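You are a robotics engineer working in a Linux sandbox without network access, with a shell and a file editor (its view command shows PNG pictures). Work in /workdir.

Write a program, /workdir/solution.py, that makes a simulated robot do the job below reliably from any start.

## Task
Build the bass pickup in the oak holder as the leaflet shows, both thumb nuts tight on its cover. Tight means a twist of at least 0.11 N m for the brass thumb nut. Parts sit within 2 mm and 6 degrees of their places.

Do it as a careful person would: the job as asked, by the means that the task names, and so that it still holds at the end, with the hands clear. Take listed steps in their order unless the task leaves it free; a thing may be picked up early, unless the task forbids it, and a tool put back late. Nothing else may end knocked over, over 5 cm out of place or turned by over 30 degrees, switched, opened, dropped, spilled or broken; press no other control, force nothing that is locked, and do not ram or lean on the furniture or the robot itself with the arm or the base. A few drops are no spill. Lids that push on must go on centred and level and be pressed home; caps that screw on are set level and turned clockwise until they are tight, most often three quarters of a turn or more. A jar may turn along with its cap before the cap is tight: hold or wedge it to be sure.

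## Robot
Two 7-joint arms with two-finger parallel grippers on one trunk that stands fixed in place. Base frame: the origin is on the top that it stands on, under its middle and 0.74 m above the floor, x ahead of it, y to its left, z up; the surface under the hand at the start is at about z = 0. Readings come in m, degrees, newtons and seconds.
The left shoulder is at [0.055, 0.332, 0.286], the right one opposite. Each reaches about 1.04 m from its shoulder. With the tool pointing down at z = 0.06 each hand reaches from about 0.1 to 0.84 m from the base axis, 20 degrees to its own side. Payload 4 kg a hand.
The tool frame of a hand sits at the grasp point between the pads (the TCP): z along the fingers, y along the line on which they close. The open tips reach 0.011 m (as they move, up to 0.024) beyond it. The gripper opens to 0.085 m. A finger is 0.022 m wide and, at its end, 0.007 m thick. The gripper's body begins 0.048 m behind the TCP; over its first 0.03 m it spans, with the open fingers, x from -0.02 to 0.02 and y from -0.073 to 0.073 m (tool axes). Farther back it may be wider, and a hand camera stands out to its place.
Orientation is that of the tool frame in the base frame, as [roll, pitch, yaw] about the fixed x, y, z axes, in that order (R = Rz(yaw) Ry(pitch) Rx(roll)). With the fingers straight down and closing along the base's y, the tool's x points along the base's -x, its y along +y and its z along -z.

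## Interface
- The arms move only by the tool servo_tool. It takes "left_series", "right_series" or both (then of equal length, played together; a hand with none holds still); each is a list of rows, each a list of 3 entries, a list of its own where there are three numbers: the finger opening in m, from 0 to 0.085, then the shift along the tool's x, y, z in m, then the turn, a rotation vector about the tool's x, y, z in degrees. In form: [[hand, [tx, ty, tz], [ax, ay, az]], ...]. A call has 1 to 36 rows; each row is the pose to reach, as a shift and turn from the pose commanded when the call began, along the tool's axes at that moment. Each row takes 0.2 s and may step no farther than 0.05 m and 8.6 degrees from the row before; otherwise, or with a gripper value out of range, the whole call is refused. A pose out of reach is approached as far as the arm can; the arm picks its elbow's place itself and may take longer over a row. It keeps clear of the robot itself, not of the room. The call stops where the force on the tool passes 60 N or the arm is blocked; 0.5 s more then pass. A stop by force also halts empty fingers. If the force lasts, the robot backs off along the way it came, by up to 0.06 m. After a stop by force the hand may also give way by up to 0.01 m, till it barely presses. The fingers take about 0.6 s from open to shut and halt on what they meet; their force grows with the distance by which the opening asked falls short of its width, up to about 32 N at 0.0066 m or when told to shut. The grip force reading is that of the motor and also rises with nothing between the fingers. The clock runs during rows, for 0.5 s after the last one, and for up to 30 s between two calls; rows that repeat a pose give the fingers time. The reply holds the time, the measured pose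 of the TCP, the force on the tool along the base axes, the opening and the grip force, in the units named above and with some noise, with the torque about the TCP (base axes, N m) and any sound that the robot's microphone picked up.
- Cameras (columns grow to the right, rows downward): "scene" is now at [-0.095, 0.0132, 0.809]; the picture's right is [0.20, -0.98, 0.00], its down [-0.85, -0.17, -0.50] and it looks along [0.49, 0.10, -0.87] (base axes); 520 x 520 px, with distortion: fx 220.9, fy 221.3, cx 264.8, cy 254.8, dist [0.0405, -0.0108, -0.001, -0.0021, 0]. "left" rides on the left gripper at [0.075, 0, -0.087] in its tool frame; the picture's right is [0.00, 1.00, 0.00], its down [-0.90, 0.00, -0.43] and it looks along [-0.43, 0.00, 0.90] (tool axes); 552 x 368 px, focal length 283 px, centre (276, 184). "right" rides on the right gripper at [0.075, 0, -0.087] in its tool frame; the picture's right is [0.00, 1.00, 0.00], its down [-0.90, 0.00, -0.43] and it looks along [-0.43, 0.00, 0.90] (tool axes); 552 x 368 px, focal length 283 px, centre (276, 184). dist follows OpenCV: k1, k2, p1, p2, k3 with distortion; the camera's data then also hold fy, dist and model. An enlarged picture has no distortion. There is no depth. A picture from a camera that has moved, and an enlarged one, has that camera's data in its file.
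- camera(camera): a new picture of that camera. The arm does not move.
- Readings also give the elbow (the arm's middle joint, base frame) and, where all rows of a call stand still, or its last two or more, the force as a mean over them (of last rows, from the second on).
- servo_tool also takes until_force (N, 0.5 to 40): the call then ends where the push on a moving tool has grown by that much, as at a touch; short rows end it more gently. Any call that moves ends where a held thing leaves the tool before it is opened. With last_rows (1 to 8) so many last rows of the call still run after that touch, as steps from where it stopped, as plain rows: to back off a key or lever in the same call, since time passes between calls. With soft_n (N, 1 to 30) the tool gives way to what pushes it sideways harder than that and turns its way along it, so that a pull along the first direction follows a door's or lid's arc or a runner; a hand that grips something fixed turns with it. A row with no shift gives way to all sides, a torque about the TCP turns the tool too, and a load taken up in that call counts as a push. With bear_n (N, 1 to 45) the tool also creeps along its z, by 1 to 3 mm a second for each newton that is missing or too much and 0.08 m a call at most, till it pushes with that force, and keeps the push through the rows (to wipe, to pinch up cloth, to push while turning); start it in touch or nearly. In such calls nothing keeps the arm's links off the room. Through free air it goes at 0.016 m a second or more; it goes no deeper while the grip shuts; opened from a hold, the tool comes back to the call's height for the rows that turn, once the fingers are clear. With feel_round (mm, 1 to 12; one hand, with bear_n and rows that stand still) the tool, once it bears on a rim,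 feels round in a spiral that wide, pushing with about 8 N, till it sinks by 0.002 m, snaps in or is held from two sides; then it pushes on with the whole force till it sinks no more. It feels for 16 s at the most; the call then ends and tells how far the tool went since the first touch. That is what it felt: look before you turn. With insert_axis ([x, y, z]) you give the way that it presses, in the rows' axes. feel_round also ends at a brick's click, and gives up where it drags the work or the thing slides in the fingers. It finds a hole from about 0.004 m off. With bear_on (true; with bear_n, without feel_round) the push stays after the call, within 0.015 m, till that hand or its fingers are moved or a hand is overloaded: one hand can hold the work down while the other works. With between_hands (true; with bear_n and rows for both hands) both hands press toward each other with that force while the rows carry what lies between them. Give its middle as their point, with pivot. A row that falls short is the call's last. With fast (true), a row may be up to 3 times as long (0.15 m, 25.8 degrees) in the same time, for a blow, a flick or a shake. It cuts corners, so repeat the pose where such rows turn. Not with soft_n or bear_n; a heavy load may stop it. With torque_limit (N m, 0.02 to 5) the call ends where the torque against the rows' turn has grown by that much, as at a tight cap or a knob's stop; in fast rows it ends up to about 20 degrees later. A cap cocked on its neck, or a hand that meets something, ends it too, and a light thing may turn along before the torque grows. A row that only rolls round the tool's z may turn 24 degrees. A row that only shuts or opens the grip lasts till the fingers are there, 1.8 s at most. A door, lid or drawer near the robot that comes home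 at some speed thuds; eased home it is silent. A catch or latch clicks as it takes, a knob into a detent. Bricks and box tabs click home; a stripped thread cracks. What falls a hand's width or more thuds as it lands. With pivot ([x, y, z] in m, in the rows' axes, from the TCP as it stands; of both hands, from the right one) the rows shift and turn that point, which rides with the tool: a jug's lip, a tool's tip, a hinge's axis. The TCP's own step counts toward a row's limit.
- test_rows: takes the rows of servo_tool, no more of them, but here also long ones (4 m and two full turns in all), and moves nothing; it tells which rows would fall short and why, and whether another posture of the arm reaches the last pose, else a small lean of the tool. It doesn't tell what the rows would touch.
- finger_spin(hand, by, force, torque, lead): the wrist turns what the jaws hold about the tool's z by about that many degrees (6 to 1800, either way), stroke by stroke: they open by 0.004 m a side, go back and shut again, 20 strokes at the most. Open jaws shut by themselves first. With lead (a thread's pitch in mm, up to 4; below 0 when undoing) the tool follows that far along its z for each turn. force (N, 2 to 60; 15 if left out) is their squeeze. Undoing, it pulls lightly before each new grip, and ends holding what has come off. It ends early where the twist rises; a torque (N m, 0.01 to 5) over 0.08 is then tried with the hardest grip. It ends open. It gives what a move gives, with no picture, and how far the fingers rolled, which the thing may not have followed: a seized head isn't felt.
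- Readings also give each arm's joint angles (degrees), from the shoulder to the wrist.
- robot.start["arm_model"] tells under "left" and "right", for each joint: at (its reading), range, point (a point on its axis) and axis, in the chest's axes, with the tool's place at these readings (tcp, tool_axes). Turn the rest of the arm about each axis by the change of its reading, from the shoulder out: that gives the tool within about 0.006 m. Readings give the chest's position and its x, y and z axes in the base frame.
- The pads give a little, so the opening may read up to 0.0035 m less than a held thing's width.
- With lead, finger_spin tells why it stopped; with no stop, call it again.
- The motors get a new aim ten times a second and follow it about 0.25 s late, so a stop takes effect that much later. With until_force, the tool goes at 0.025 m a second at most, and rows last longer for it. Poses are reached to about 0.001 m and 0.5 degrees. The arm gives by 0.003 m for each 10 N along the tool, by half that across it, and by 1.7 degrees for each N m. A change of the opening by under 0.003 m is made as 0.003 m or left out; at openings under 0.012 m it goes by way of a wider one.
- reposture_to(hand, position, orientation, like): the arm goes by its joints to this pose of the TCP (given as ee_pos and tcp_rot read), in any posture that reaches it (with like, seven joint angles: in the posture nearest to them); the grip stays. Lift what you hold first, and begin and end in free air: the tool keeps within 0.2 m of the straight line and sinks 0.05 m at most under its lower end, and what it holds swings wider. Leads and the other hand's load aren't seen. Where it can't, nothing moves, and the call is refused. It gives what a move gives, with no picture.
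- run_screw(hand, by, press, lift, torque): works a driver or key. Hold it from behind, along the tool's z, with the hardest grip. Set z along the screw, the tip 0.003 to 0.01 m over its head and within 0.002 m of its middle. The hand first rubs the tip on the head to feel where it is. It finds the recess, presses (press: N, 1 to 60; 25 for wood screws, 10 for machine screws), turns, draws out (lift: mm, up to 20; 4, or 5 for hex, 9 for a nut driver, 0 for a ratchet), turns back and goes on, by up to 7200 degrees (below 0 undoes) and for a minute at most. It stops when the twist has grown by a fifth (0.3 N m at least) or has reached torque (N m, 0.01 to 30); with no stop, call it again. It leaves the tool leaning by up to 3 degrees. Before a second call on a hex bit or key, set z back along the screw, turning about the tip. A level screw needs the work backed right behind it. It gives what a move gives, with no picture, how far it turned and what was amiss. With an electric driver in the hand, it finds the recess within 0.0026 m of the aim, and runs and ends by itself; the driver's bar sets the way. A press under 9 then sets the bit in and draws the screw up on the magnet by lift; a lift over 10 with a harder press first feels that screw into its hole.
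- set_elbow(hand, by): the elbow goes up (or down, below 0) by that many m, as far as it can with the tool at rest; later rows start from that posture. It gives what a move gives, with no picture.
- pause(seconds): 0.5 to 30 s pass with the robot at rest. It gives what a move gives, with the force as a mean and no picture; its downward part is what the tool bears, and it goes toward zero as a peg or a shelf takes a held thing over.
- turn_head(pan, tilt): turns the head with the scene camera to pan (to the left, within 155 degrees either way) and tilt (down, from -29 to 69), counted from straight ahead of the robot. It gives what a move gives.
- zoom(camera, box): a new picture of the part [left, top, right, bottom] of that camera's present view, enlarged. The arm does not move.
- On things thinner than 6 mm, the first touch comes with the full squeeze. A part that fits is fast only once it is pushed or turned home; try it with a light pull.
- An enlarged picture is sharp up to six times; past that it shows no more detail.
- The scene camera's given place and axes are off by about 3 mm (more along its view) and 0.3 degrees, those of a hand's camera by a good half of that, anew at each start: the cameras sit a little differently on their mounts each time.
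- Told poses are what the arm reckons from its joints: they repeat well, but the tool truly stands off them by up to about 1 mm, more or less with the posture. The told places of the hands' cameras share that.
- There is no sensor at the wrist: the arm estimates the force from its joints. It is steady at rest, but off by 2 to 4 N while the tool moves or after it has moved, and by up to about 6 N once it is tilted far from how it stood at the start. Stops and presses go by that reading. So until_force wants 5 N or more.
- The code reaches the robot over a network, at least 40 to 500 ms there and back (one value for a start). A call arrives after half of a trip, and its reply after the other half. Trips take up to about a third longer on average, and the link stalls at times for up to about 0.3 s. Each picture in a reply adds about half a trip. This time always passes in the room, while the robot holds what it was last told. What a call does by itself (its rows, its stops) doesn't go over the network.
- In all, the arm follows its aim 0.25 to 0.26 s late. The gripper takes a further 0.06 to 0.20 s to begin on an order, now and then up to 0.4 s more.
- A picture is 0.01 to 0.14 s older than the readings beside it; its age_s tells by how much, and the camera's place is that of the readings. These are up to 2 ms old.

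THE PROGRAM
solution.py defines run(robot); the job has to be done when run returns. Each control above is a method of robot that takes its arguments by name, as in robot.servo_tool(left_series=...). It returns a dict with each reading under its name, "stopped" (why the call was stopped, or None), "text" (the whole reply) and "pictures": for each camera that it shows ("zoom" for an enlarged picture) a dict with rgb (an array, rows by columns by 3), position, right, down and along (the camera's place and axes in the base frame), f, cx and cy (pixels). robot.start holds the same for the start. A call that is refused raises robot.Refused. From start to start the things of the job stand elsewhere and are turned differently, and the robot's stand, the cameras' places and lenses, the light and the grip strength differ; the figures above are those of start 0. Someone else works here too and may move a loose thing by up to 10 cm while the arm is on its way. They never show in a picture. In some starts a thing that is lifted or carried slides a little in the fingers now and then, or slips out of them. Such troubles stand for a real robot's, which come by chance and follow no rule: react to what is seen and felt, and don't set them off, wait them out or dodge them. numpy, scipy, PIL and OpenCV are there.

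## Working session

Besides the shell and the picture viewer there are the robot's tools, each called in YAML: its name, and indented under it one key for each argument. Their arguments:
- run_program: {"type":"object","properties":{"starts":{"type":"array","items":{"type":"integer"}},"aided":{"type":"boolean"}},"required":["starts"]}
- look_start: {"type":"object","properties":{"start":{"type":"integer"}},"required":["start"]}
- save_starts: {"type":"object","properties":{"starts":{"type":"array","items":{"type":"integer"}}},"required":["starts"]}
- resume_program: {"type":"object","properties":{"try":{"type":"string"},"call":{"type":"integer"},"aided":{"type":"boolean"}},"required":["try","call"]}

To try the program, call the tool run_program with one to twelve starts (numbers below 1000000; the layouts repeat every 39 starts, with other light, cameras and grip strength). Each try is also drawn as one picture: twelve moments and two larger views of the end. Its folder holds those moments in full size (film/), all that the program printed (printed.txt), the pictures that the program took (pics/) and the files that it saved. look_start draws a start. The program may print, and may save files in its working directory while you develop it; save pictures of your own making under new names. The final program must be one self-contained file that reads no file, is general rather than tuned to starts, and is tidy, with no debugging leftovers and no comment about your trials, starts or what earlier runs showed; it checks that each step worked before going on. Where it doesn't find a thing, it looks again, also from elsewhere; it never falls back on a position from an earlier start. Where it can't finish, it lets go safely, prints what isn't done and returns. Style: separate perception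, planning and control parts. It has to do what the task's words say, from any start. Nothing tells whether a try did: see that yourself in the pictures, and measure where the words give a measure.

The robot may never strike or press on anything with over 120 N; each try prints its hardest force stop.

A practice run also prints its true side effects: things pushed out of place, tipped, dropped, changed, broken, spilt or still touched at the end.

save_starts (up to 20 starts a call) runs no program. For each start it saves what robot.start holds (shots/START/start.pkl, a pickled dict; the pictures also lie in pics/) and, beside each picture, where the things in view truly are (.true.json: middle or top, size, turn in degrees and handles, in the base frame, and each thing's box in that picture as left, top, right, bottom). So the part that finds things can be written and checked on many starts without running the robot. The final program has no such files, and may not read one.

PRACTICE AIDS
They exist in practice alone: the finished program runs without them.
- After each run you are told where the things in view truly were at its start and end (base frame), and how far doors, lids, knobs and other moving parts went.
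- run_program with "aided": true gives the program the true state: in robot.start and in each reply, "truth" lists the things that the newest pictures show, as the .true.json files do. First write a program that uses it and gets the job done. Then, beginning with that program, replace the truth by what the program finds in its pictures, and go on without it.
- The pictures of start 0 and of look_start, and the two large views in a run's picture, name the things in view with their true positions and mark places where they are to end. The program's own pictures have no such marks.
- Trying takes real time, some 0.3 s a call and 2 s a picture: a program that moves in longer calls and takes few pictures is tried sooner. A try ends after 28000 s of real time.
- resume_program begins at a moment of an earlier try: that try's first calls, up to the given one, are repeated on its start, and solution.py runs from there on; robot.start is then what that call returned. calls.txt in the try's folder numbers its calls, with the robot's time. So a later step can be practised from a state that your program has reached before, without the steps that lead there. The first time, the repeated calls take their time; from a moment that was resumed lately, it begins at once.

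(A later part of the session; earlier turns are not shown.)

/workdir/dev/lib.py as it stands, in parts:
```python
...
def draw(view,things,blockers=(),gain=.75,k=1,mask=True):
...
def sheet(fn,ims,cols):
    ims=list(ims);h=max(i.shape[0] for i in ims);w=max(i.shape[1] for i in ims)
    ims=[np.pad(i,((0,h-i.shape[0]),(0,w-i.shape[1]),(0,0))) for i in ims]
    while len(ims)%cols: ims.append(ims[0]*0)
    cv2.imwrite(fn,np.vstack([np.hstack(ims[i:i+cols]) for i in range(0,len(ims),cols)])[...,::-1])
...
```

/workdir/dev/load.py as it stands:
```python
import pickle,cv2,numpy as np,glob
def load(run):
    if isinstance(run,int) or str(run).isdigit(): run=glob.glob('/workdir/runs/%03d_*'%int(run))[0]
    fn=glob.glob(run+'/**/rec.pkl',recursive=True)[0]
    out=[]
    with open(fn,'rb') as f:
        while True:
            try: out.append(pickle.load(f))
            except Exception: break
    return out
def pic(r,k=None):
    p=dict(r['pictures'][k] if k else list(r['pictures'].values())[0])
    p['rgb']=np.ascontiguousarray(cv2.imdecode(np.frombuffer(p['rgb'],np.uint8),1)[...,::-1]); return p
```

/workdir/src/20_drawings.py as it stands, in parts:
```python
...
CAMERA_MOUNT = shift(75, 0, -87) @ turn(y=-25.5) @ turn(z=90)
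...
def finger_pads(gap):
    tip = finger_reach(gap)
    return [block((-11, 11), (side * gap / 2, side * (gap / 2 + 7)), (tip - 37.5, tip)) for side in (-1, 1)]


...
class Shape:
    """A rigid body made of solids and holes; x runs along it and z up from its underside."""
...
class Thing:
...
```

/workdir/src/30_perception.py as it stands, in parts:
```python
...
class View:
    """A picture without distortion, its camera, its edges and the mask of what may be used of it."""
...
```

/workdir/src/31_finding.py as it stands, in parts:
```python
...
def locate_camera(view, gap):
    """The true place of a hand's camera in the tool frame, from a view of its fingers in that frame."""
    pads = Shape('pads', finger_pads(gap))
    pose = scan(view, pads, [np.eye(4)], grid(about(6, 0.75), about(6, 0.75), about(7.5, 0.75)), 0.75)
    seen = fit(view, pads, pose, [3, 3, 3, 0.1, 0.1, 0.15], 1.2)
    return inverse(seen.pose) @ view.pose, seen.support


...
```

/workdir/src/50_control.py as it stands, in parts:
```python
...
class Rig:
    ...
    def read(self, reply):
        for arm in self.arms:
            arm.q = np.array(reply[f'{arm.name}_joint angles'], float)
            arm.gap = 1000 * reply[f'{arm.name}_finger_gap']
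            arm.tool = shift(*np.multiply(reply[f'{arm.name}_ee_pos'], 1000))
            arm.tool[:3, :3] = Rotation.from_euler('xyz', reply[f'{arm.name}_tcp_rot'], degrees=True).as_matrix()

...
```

run_program:
  starts: [0,6,19,20,25,27]
  aided: true

```text
start 0: the program ran to its end; ended at 44 s after 33 calls; force stops 0; side effects: none; picture: runs/013_start0/film.png
truly, at the start (base frame, m): pickup base plate middle [0.435, 0.107, 0.019], turned -110.0 degrees; bar magnet middle [0.21, 0.035, 0.003], turned -63.0 degrees; wound coil middle [0.139, 0.186, 0.007], turned -84.0 degrees; bar magnet middle [0.535, -0.226, 0.003], turned 123.0 degrees; wound coil middle [0.541, 0.365, 0.007], turned -73.0 degrees; steel pole middle [0.353, 0.367, 0.01], turned 124.0 degrees; steel pole middle [0.229, -0.016, 0.005], turned -155.0 degrees; steel pole middle [0.407, 0.223, 0.01], turned 45.0 degrees; steel pole middle [0.224, 0.171, 0.01], turned 97.0 degrees; steel pole middle [0.469, -0.044, 0.01], turned -91.0 degrees; steel pole middle [0.394, 0.364, 0.01], turned -124.0 degrees; steel pole middle [0.329, 0.238, 0.01], turned 164.0 degrees; steel pole middle [0.239, 0.141, 0.01], turned 56.0 degrees; steel pole middle [0.173, 0.38, 0.01], turned -134.0 degrees; steel pole middle [0.373, 0.29, 0.01], turned 69.0 degrees; pickup cover middle [0.402, -0.153, 0.012], turned -40.0 degrees
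truly, at the end (base frame, m): pickup base plate middle [0.435, 0.107, 0.019], turned -110.0 degrees; bar magnet middle [0.21, 0.035, 0.003], turned -63.0 degrees; wound coil middle [0.139, 0.186, 0.007], turned -84.0 degrees; bar magnet middle [0.535, -0.226, 0.003], turned 123.0 degrees; wound coil middle [0.541, 0.365, 0.007], turned -73.0 degrees; steel pole middle [0.353, 0.367, 0.01], turned 124.0 degrees; steel pole middle [0.229, -0.016, 0.005], turned -155.0 degrees; steel pole middle [0.407, 0.223, 0.01], turned 45.0 degrees; steel pole middle [0.224, 0.171, 0.01], turned 97.0 degrees; steel pole middle [0.469, -0.044, 0.01], turned -91.0 degrees; steel pole middle [0.394, 0.364, 0.01], turned -124.0 degrees; steel pole middle [0.329, 0.238, 0.01], turned 164.0 degrees; steel pole middle [0.239, 0.141, 0.01], turned 56.0 degrees; steel pole middle [0.173, 0.38, 0.01], turned -134.0 degrees; steel pole middle [0.373, 0.29, 0.01], turned 69.0 degrees; pickup cover middle [0.402, -0.153, 0.012], turned -40.0 degrees
right 85.2 [ 0.9 -0.6 -4.1] 0.57; right 39.6 [ 0.8 -0.6 -3.8] 0.56; right 14.8 [ 1.8 -0.6 -5.2] 0.63; left 85.2 [-1.4 -1.1  0.8] 0.48; left 40.4 [-0.9 -1.   1.5] 0.55; left 15.6 [ 0.3 -1.1  1. ] 0.68; [(array([329.,  77.,   0.]), np.float64(90.0), np.float64(0.55))]
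real time 23 cpu 2

start 6: the program ran to its end; ended at 40 s after 34 calls; force stops 0; side effects: none; picture: runs/013_start6/film.png
truly, at the start (base frame, m): pickup base plate middle [0.185, -0.052, 0.019], turned -115.0 degrees; bar magnet middle [0.442, 0.09, 0.003], turned -30.0 degrees; bar magnet middle [0.446, -0.055, 0.003], turned -85.0 degrees; wound coil middle [0.451, 0.204, 0.007], turned -64.0 degrees; steel pole middle [0.3, 0.274, 0.01], turned 113.0 degrees; steel pole middle [0.359, 0.418, 0.01], turned 6.0 degrees; steel pole middle [0.432, 0.355, 0.01], turned 4.0 degrees; steel pole middle [0.272, 0.155, 0.01], turned -173.0 degrees; steel pole middle [0.447, 0.408, 0.01], turned -86.0 degrees; steel pole middle [0.319, 0.347, 0.01], turned 43.0 degrees; steel pole middle [0.394, 0.407, 0.01], turned -26.0 degrees; steel pole middle [0.389, 0.265, 0.01], turned 46.0 degrees; pickup cover middle [0.367, -0.058, 0.012], turned 86.0 degrees; brass thumb nut middle [0.417, 0.321, 0.006], turned 62.0 degrees; brass thumb nut middle [0.176, 0.135, 0.006], turned -60.0 degrees; pole block middle [0.259, 0.392, 0.006], turned -90.0 degrees
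truly, at the end (base frame, m): pickup base plate middle [0.185, -0.052, 0.019], turned -115.0 degrees; bar magnet middle [0.442, 0.09, 0.003], turned -30.0 degrees; wound coil middle [0.451, 0.204, 0.007], turned -64.0 degrees; steel pole middle [0.359, 0.418, 0.01], turned 6.0 degrees; steel pole middle [0.432, 0.355, 0.01], turned 4.0 degrees; steel pole middle [0.447, 0.408, 0.01], turned -86.0 degrees; steel pole middle [0.319, 0.347, 0.01], turned 43.0 degrees; steel pole middle [0.394, 0.407, 0.01], turned -26.0 degrees; steel pole middle [0.389, 0.265, 0.01], turned 46.0 degrees; pickup cover middle [0.367, -0.058, 0.012], turned 86.0 degrees; brass thumb nut middle [0.417, 0.321, 0.006], turned 62.0 degrees; brass thumb nut middle [0.176, 0.135, 0.006], turned -60.0 degrees; output valve middle [0.242, -0.251, 0.063], turned -62.0 degrees; burnt valve middle [0.296, -0.251, 0.063], turned -105.0 degrees; output valve middle [0.242, -0.315, 0.063], turned -122.0 degrees; burnt valve middle [0.296, -0.315, 0.063], turned -55.0 degrees
right 85.2 [ 0.4 -0.3 -0.4] 0.56; right 40.5 [ 0.9 -0.3 -0.8] 0.61; right 15.1 [ 0.6 -0.3 -0.6] 0.52; left 85.2 [ 1.5  1.6 -1.6] 0.52; left 40.5 [ 1.6  1.6 -1.7] 0.58; left 14.5 [ 2.3  1.6 -2.5] 0.63; [(array([325., 175.,   0.]), np.float64(90.0), np.float64(0.57))]
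real time 22 cpu 2

start 19: the program ran to its end; ended at 52 s after 34 calls; force stops 0; side effects: none; picture: runs/013_start19/film.png
truly, at the start (base frame, m): pickup base plate middle [0.164, -0.17, 0.019], turned -151.0 degrees; bar magnet middle [0.416, 0.016, 0.003], turned -93.0 degrees; wound coil middle [0.388, 0.175, 0.007], turned 153.0 degrees; bar magnet middle [0.364, -0.111, 0.003], turned 121.0 degrees; wound coil middle [0.431, 0.392, 0.007], turned -35.0 degrees; steel pole middle [0.353, 0.413, 0.01], turned 157.0 degrees; steel pole middle [0.383, 0.113, 0.01], turned 29.0 degrees; steel pole middle [0.265, 0.234, 0.006], turned 87.0 degrees; steel pole middle [0.353, 0.088, 0.01], turned -31.0 degrees; steel pole middle [0.366, -0.017, 0.01], turned -146.0 degrees; pickup cover middle [0.289, -0.093, 0.012], turned -90.0 degrees; pickup leaflet middle [0.561, 0.11, 0.133], turned -93.0 degrees; pole block middle [0.209, 0.342, 0.006], turned -90.0 degrees; burnt valve middle [0.246, -0.301, 0.063], turned -105.0 degrees; scrap tray middle [0.379, -0.331, 0.015], turned -90.0 degrees; output valve middle [0.192, -0.301, 0.063], turned -62.0 degrees
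truly, at the end (base frame, m): pickup base plate middle [0.164, -0.17, 0.019], turned -151.0 degrees; bar magnet middle [0.416, 0.016, 0.003], turned -93.0 degrees; wound coil middle [0.388, 0.175, 0.007], turned 153.0 degrees; wound coil middle [0.431, 0.392, 0.007], turned -35.0 degrees; steel pole middle [0.353, 0.413, 0.01], turned 157.0 degrees; steel pole middle [0.071, 0.195, 0.01], turned -118.0 degrees; steel pole middle [0.181, 0.015, 0.01], turned 4.0 degrees; steel pole middle [0.383, 0.113, 0.01], turned 29.0 degrees; steel pole middle [0.265, 0.234, 0.006], turned 87.0 degrees; steel pole middle [0.353, 0.088, 0.01], turned -31.0 degrees; steel pole middle [0.147, 0.194, 0.01], turned 5.0 degrees; brass thumb nut middle [0.055, 0.059, 0.006], turned 138.0 degrees; brass thumb nut middle [0.127, 0.081, 0.006], turned -157.0 degrees; output valve middle [0.192, -0.301, 0.063], turned -62.0 degrees; burnt valve middle [0.246, -0.301, 0.063], turned -105.0 degrees; output valve middle [0.192, -0.365, 0.063], turned -122.0 degrees
right 85.2 [-0.1  0.8 -2.1] 0.56; right 40.4 [ 0.   0.8 -2. ] 0.56; right 15.6 [ 1.3  0.9 -3.4] 0.68; left 85.2 [-1.6 -0.  -1.3] 0.48; left 39.6 [-1.4  0.  -1.4] 0.57; left 14.8 [-0.1 -0.  -2.9] 0.71; [(array([281., 127.,   0.]), np.float64(89.7), np.float64(0.56))]
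real time 23 cpu 2

start 20: the program ran to its end; ended at 61 s after 40 calls; force stops 0; side effects: none; picture: runs/013_start20/film.png
truly, at the start (base frame, m): pickup base plate middle [0.112, -0.082, 0.019], turned -180.0 degrees; bar magnet middle [0.185, 0.225, 0.003], turned -45.0 degrees; wound coil middle [0.047, 0.442, 0.007], turned 127.0 degrees; bar magnet middle [0.384, 0.059, 0.003], turned -49.0 degrees; wound coil middle [0.443, 0.513, 0.007], turned 38.0 degrees; steel pole middle [0.391, 0.298, 0.01], turned 85.0 degrees; steel pole middle [0.332, 0.524, 0.01], turned 1.0 degrees; steel pole middle [0.269, 0.058, 0.01], turned -103.0 degrees; steel pole middle [0.34, 0.377, 0.01], turned 6.0 degrees; steel pole middle [0.427, 0.354, 0.01], turned -162.0 degrees; steel pole middle [0.342, 0.277, 0.01], turned -35.0 degrees; pickup cover middle [0.274, -0.051, 0.012], turned 112.0 degrees; brass thumb nut middle [0.359, 0.334, 0.006], turned -159.0 degrees; pickup leaflet middle [0.57, 0.225, 0.133], turned -90.0 degrees; pole block middle [0.209, 0.442, 0.006], turned -90.0 degrees; burnt valve middle [0.246, -0.201, 0.063], turned -105.0 degrees
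truly, at the end (base frame, m): pickup base plate middle [0.112, -0.082, 0.019], turned -180.0 degrees; bar magnet middle [0.185, 0.225, 0.003], turned -45.0 degrees; wound coil middle [0.047, 0.442, 0.007], turned 127.0 degrees; bar magnet middle [0.384, 0.059, 0.003], turned -49.0 degrees; wound coil middle [0.443, 0.513, 0.007], turned 38.0 degrees; steel pole middle [0.391, 0.298, 0.01], turned 85.0 degrees; steel pole middle [0.332, 0.524, 0.01], turned 1.0 degrees; steel pole middle [0.269, 0.058, 0.01], turned -103.0 degrees; steel pole middle [0.34, 0.377, 0.01], turned 6.0 degrees; steel pole middle [0.427, 0.354, 0.01], turned -162.0 degrees; steel pole middle [0.342, 0.277, 0.01], turned -35.0 degrees; pickup cover middle [0.274, -0.051, 0.012], turned 112.0 degrees; brass thumb nut middle [0.359, 0.334, 0.006], turned -159.0 degrees; output valve middle [0.192, -0.201, 0.063], turned -62.0 degrees; output valve middle [0.192, -0.265, 0.063], turned -122.0 degrees; burnt valve middle [0.246, -0.201, 0.063], turned -105.0 degrees
right 85.1 [-0.6  0.1  0.1] 0.56; right 40.3 [-0.7  0.2  0.4] 0.55; right 14.5 [ 0.4  0.2 -0.8] 0.64; left 85.1 [-0.8 -0.8 -0.8] 0.44; left 39.9 [-0.5 -0.7 -1.1] 0.55; left 14.9 [ 0.5 -0.7  0.3] 0.64; [(array([287., 231.,   0.]), np.float64(89.9), np.float64(0.54)), (array([-149.,  260.,   -0.]), np.float64(90.0), np.float64(0.44))]
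real time 31 cpu 5

start 25: the program ran to its end; ended at 41 s after 34 calls; force stops 0; side effects: none; picture: runs/013_start25/film.png
truly, at the start (base frame, m): pickup base plate middle [0.263, -0.105, 0.019], turned -87.0 degrees; bar magnet middle [0.217, 0.143, 0.003], turned 135.0 degrees; wound coil middle [0.453, 0.012, 0.007], turned -143.0 degrees; bar magnet middle [0.126, -0.116, 0.003], turned 91.0 degrees; wound coil middle [0.105, 0.219, 0.007], turned 116.0 degrees; steel pole middle [0.33, 0.222, 0.01], turned 108.0 degrees; steel pole middle [0.217, 0.07, 0.01], turned -101.0 degrees; steel pole middle [0.325, -0.028, 0.013], turned 135.0 degrees; steel pole middle [0.397, 0.246, 0.01], turned 136.0 degrees; steel pole middle [0.419, 0.365, 0.01], turned -37.0 degrees; steel pole middle [0.195, 0.407, 0.01], turned -3.0 degrees; steel pole middle [0.162, 0.307, 0.01], turned -94.0 degrees; steel pole middle [0.423, 0.109, 0.01], turned -10.0 degrees; pickup cover middle [0.417, -0.162, 0.012], turned 36.0 degrees; brass thumb nut middle [0.36, 0.245, 0.006], turned -97.0 degrees; brass thumb nut middle [0.447, 0.151, 0.006], turned -91.0 degrees
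truly, at the end (base frame, m): pickup base plate middle [0.263, -0.105, 0.019], turned -87.0 degrees; bar magnet middle [0.217, 0.143, 0.003], turned 135.0 degrees; wound coil middle [0.453, 0.012, 0.007], turned -143.0 degrees; bar magnet middle [0.126, -0.116, 0.003], turned 91.0 degrees; wound coil middle [0.105, 0.219, 0.007], turned 116.0 degrees; steel pole middle [0.33, 0.222, 0.01], turned 108.0 degrees; steel pole middle [0.162, -0.1, 0.01], turned -53.0 degrees; steel pole middle [0.217, 0.07, 0.01], turned -101.0 degrees; steel pole middle [0.15, -0.03, 0.01], turned 133.0 degrees; steel pole middle [0.397, 0.246, 0.01], turned 136.0 degrees; steel pole middle [0.419, 0.365, 0.01], turned -37.0 degrees; steel pole middle [0.195, 0.407, 0.01], turned -3.0 degrees; steel pole middle [0.162, 0.307, 0.01], turned -94.0 degrees; steel pole middle [0.423, 0.109, 0.01], turned -10.0 degrees; pickup cover middle [0.417, -0.162, 0.012], turned 36.0 degrees; brass thumb nut middle [0.36, 0.245, 0.006], turned -97.0 degrees
right 85.2 [-0.1  1.3 -0.5] 0.56; right 40.4 [ 0.1  1.2 -0.4] 0.57; right 15.6 [ 1.4  1.3 -1.9] 0.66; left 85.2 [-0.9 -0.1  2.9] 0.44; left 39.6 [-0.7 -0.1  2.8] 0.54; left 14.8 [ 0.9 -0.1  3.4] 0.74; [(array([334.,  77.,   0.]), np.float64(89.9), np.float64(0.57))]
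real time 24 cpu 2

start 27: the program ran to its end; ended at 39 s after 37 calls; force stops 0; side effects: none; picture: runs/013_start27/film.png
truly, at the start (base frame, m): pickup base plate middle [0.21, 0.285, 0.019], turned 58.0 degrees; bar magnet middle [0.129, 0.674, 0.003], turned 105.0 degrees; wound coil middle [0.35, 0.842, 0.007], turned -94.0 degrees; bar magnet middle [0.436, 0.617, 0.003], turned 70.0 degrees; wound coil middle [0.424, 0.78, 0.007], turned -133.0 degrees; steel pole middle [0.404, 0.703, 0.01], turned 13.0 degrees; steel pole middle [0.223, 0.6, 0.01], turned 39.0 degrees; steel pole middle [0.4, 0.875, 0.01], turned -118.0 degrees; steel pole middle [0.065, 0.766, 0.01], turned -142.0 degrees; steel pole middle [0.146, 0.754, 0.01], turned 35.0 degrees; steel pole middle [0.259, 0.643, 0.01], turned 106.0 degrees; steel pole middle [0.137, 0.633, 0.016], turned -73.0 degrees; steel pole middle [0.339, 0.75, 0.01], turned -111.0 degrees; pickup cover middle [0.326, 0.369, 0.012], turned -97.0 degrees; brass thumb nut middle [0.406, 0.45, 0.006], turned -52.0 degrees; brass thumb nut middle [0.404, 0.406, 0.006], turned -21.0 degrees
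truly, at the end (base frame, m): pickup base plate middle [0.21, 0.285, 0.019], turned 58.0 degrees; bar magnet middle [0.129, 0.674, 0.003], turned 105.0 degrees; wound coil middle [0.35, 0.842, 0.007], turned -94.0 degrees; bar magnet middle [0.436, 0.617, 0.003], turned 70.0 degrees; wound coil middle [0.424, 0.78, 0.007], turned -133.0 degrees; steel pole middle [0.404, 0.703, 0.01], turned 13.0 degrees; steel pole middle [0.223, 0.6, 0.01], turned 39.0 degrees; steel pole middle [0.4, 0.875, 0.01], turned -118.0 degrees; steel pole middle [0.065, 0.766, 0.01], turned -142.0 degrees; steel pole middle [0.146, 0.754, 0.01], turned 35.0 degrees; steel pole middle [0.259, 0.643, 0.01], turned 106.0 degrees; steel pole middle [0.137, 0.633, 0.016], turned -73.0 degrees; steel pole middle [0.339, 0.75, 0.01], turned -111.0 degrees; pickup cover middle [0.326, 0.369, 0.012], turned -97.0 degrees; brass thumb nut middle [0.406, 0.45, 0.006], turned -52.0 degrees; brass thumb nut middle [0.404, 0.406, 0.006], turned -21.0 degrees
right 85.2 [ 0.8 -1.  -1.6] 0.56; right 40.5 [ 0.9 -1.  -1.5] 0.58; right 14.5 [ 1.6 -1.  -2.4] 0.64; left 85.2 [ 1.6 -0.2  0.4] 0.55; left 39.6 [ 1.7 -0.3  0.4] 0.58; left 14.8 [ 3.  -0.2 -0. ] 0.69; [(array([325., 577.,  -0.]), np.float64(90.3), np.float64(0.58))]
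real time 21 cpu 3
```

```bash
cd /workdir && cat > /tmp/a.py <<'E'
exec(open('/workdir/dev/lib.py').read())
ims=[];post=[]
for s in (0,19):
    L=load('runs/013_start%d'%s);Z=[]
    for n,name,kw,r,t in L:
        if 'right_finger_gap' in r: last=r
        if name=='zoom': Z.append((kw,pic(r),last))
    for kw,p,r in Z[:3]:
        g=r['right_finger_gap']*1000;v=View(p,CAMERA_MOUNT);c,su=locate_camera(v,g);v=View(p,c)
        if s==0: ims.append(draw(v,[Thing(Shape('p',finger_pads(g)),np.eye(4),su)],k=1))
        else: ims.append(draw(v,[],k=1))
for s in (0,19,25):
    L=load('runs/013_start%d'%s);Z=[pic(r) for n,name,kw,r,t in L if name=='zoom']
    ims+=[Z[-2]['rgb'],Z[-1]['rgb'],cv2.resize(Z[7]['rgb'],(368,368))]
sheet('pics/s0.png',ims,3)
E
python3 /tmp/a.py
```

```text
(no output)
```

View /workdir/pics/s0.png

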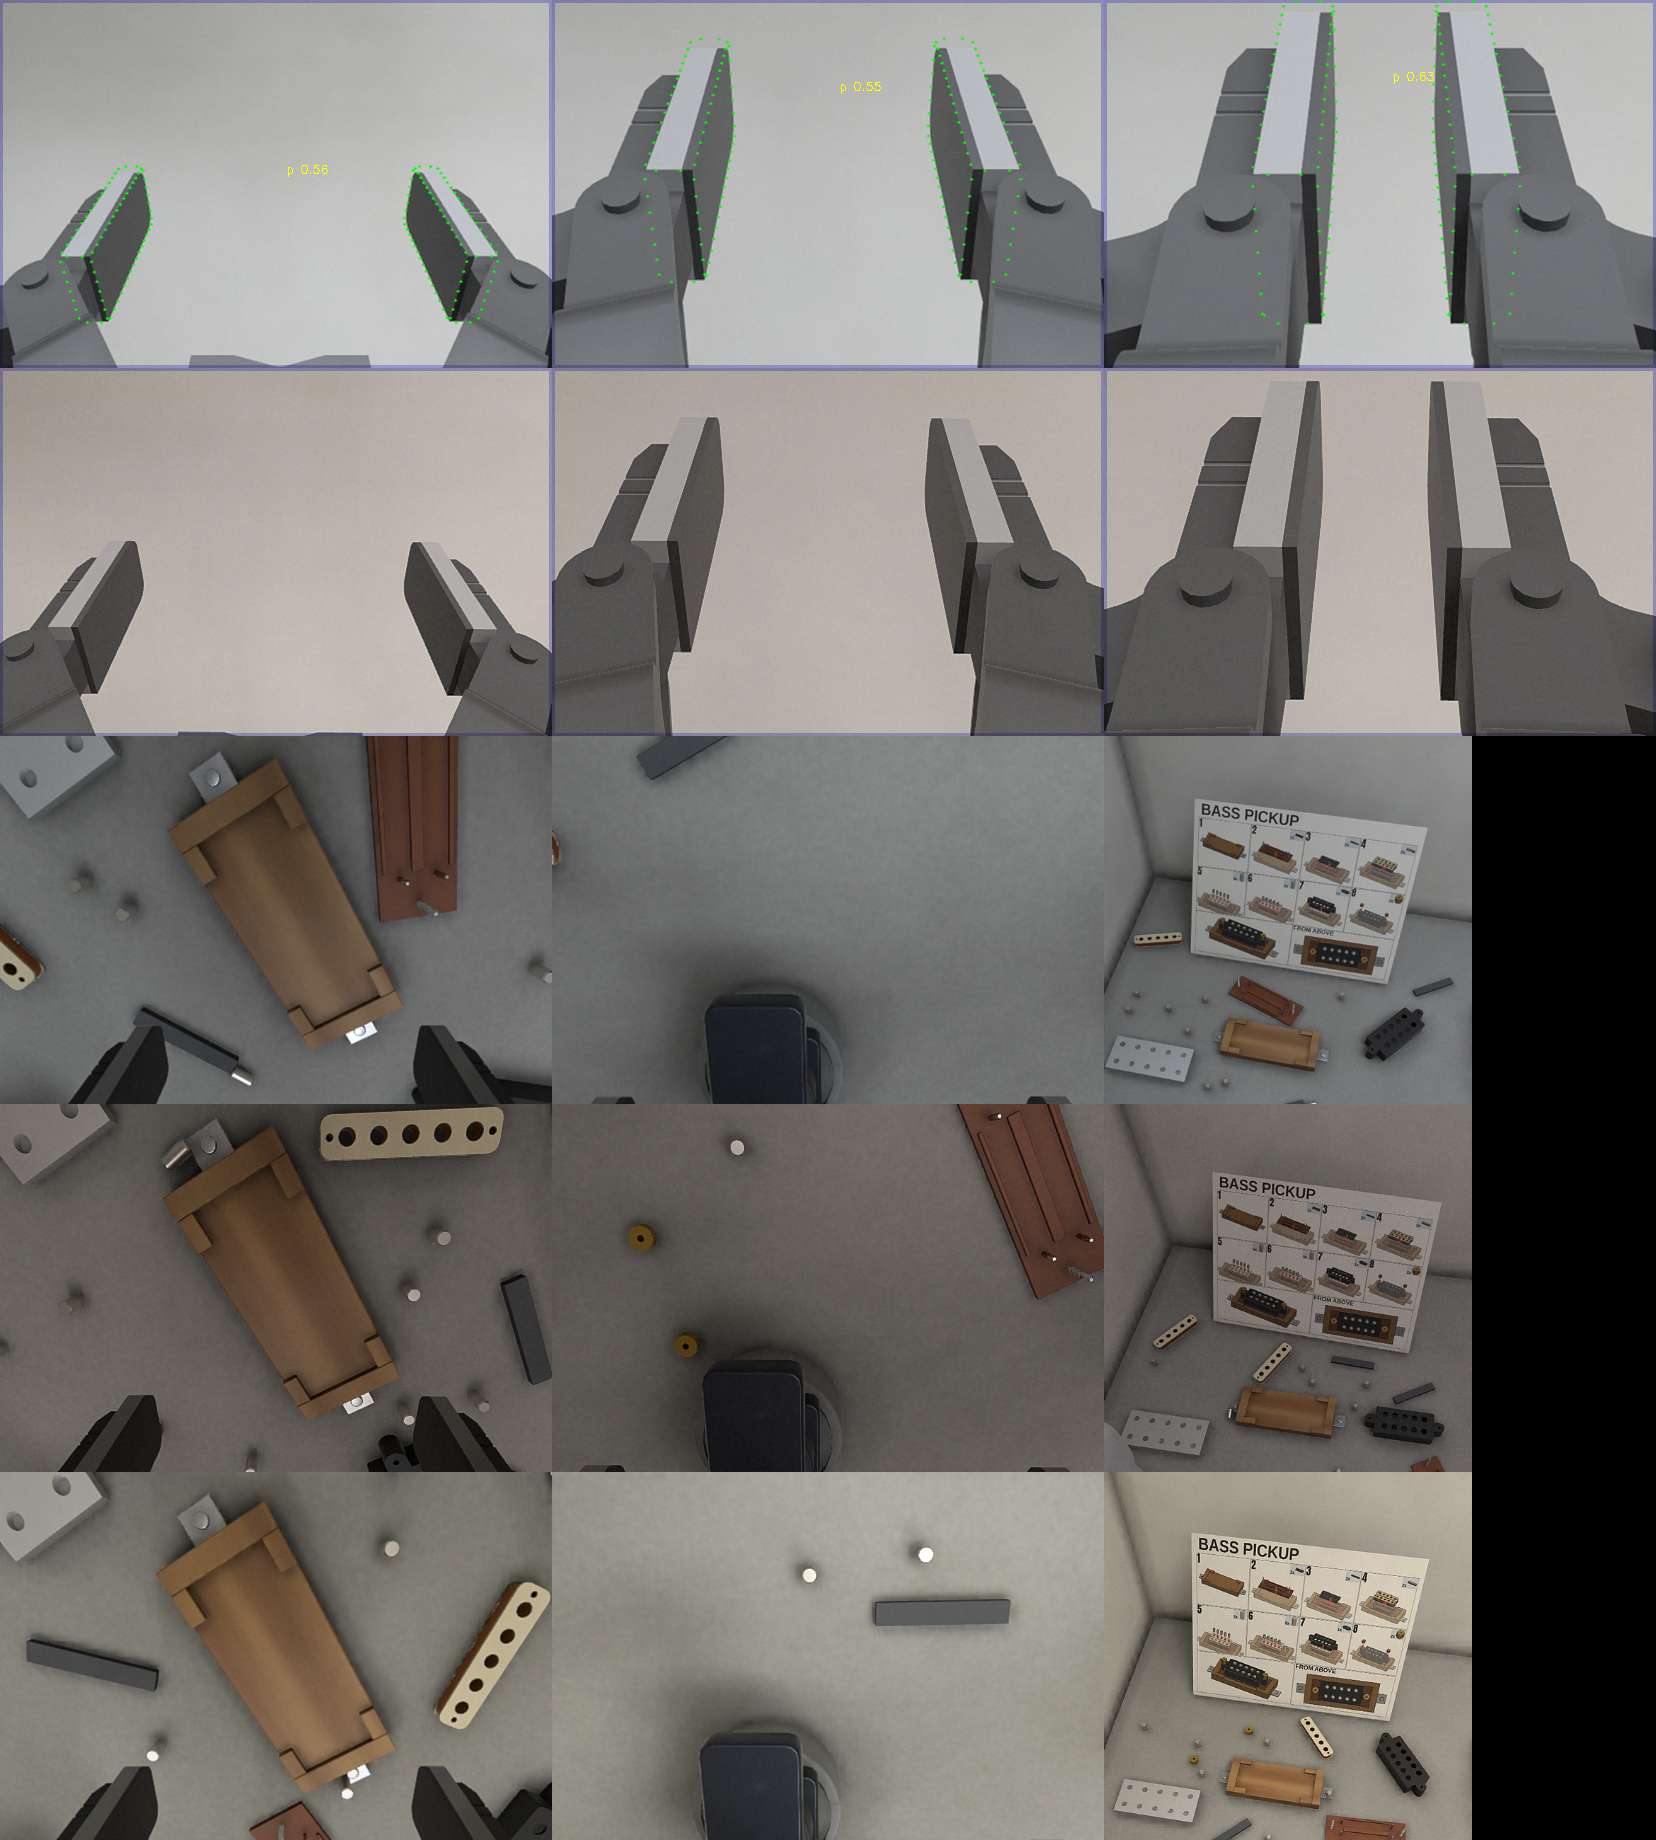

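```bash
cd /workdir; ls; ls src dev runs | head -120
```

```text
__pycache__
dev
pics
runs
shots
solution.py
src
start0
dev:
base.py
build.sh
exp.py
hops.py
lib.py
load.py
meas.py
rec.py
sheet.py
survey0.py
t_survey.py

runs:
003_start0
004_start0
005_start0
006_start0
007_start0
008_start0
009_start0
009_start1
009_start2
009_start3
010_start1
010_start2
011_start0
011_start16
011_start2
011_start27
011_start4
011_start5
012_start1
012_start10
012_start11
012_start12
012_start13
012_start14
012_start15
012_start3
012_start6
012_start7
012_start8
012_start9
013_start0
013_start19
013_start20
013_start25
013_start27
013_start6

src:
10_geometry.py
20_drawings.py
30_perception.py
31_finding.py
40_kinematics.py
41_planner.py
50_control.py
```

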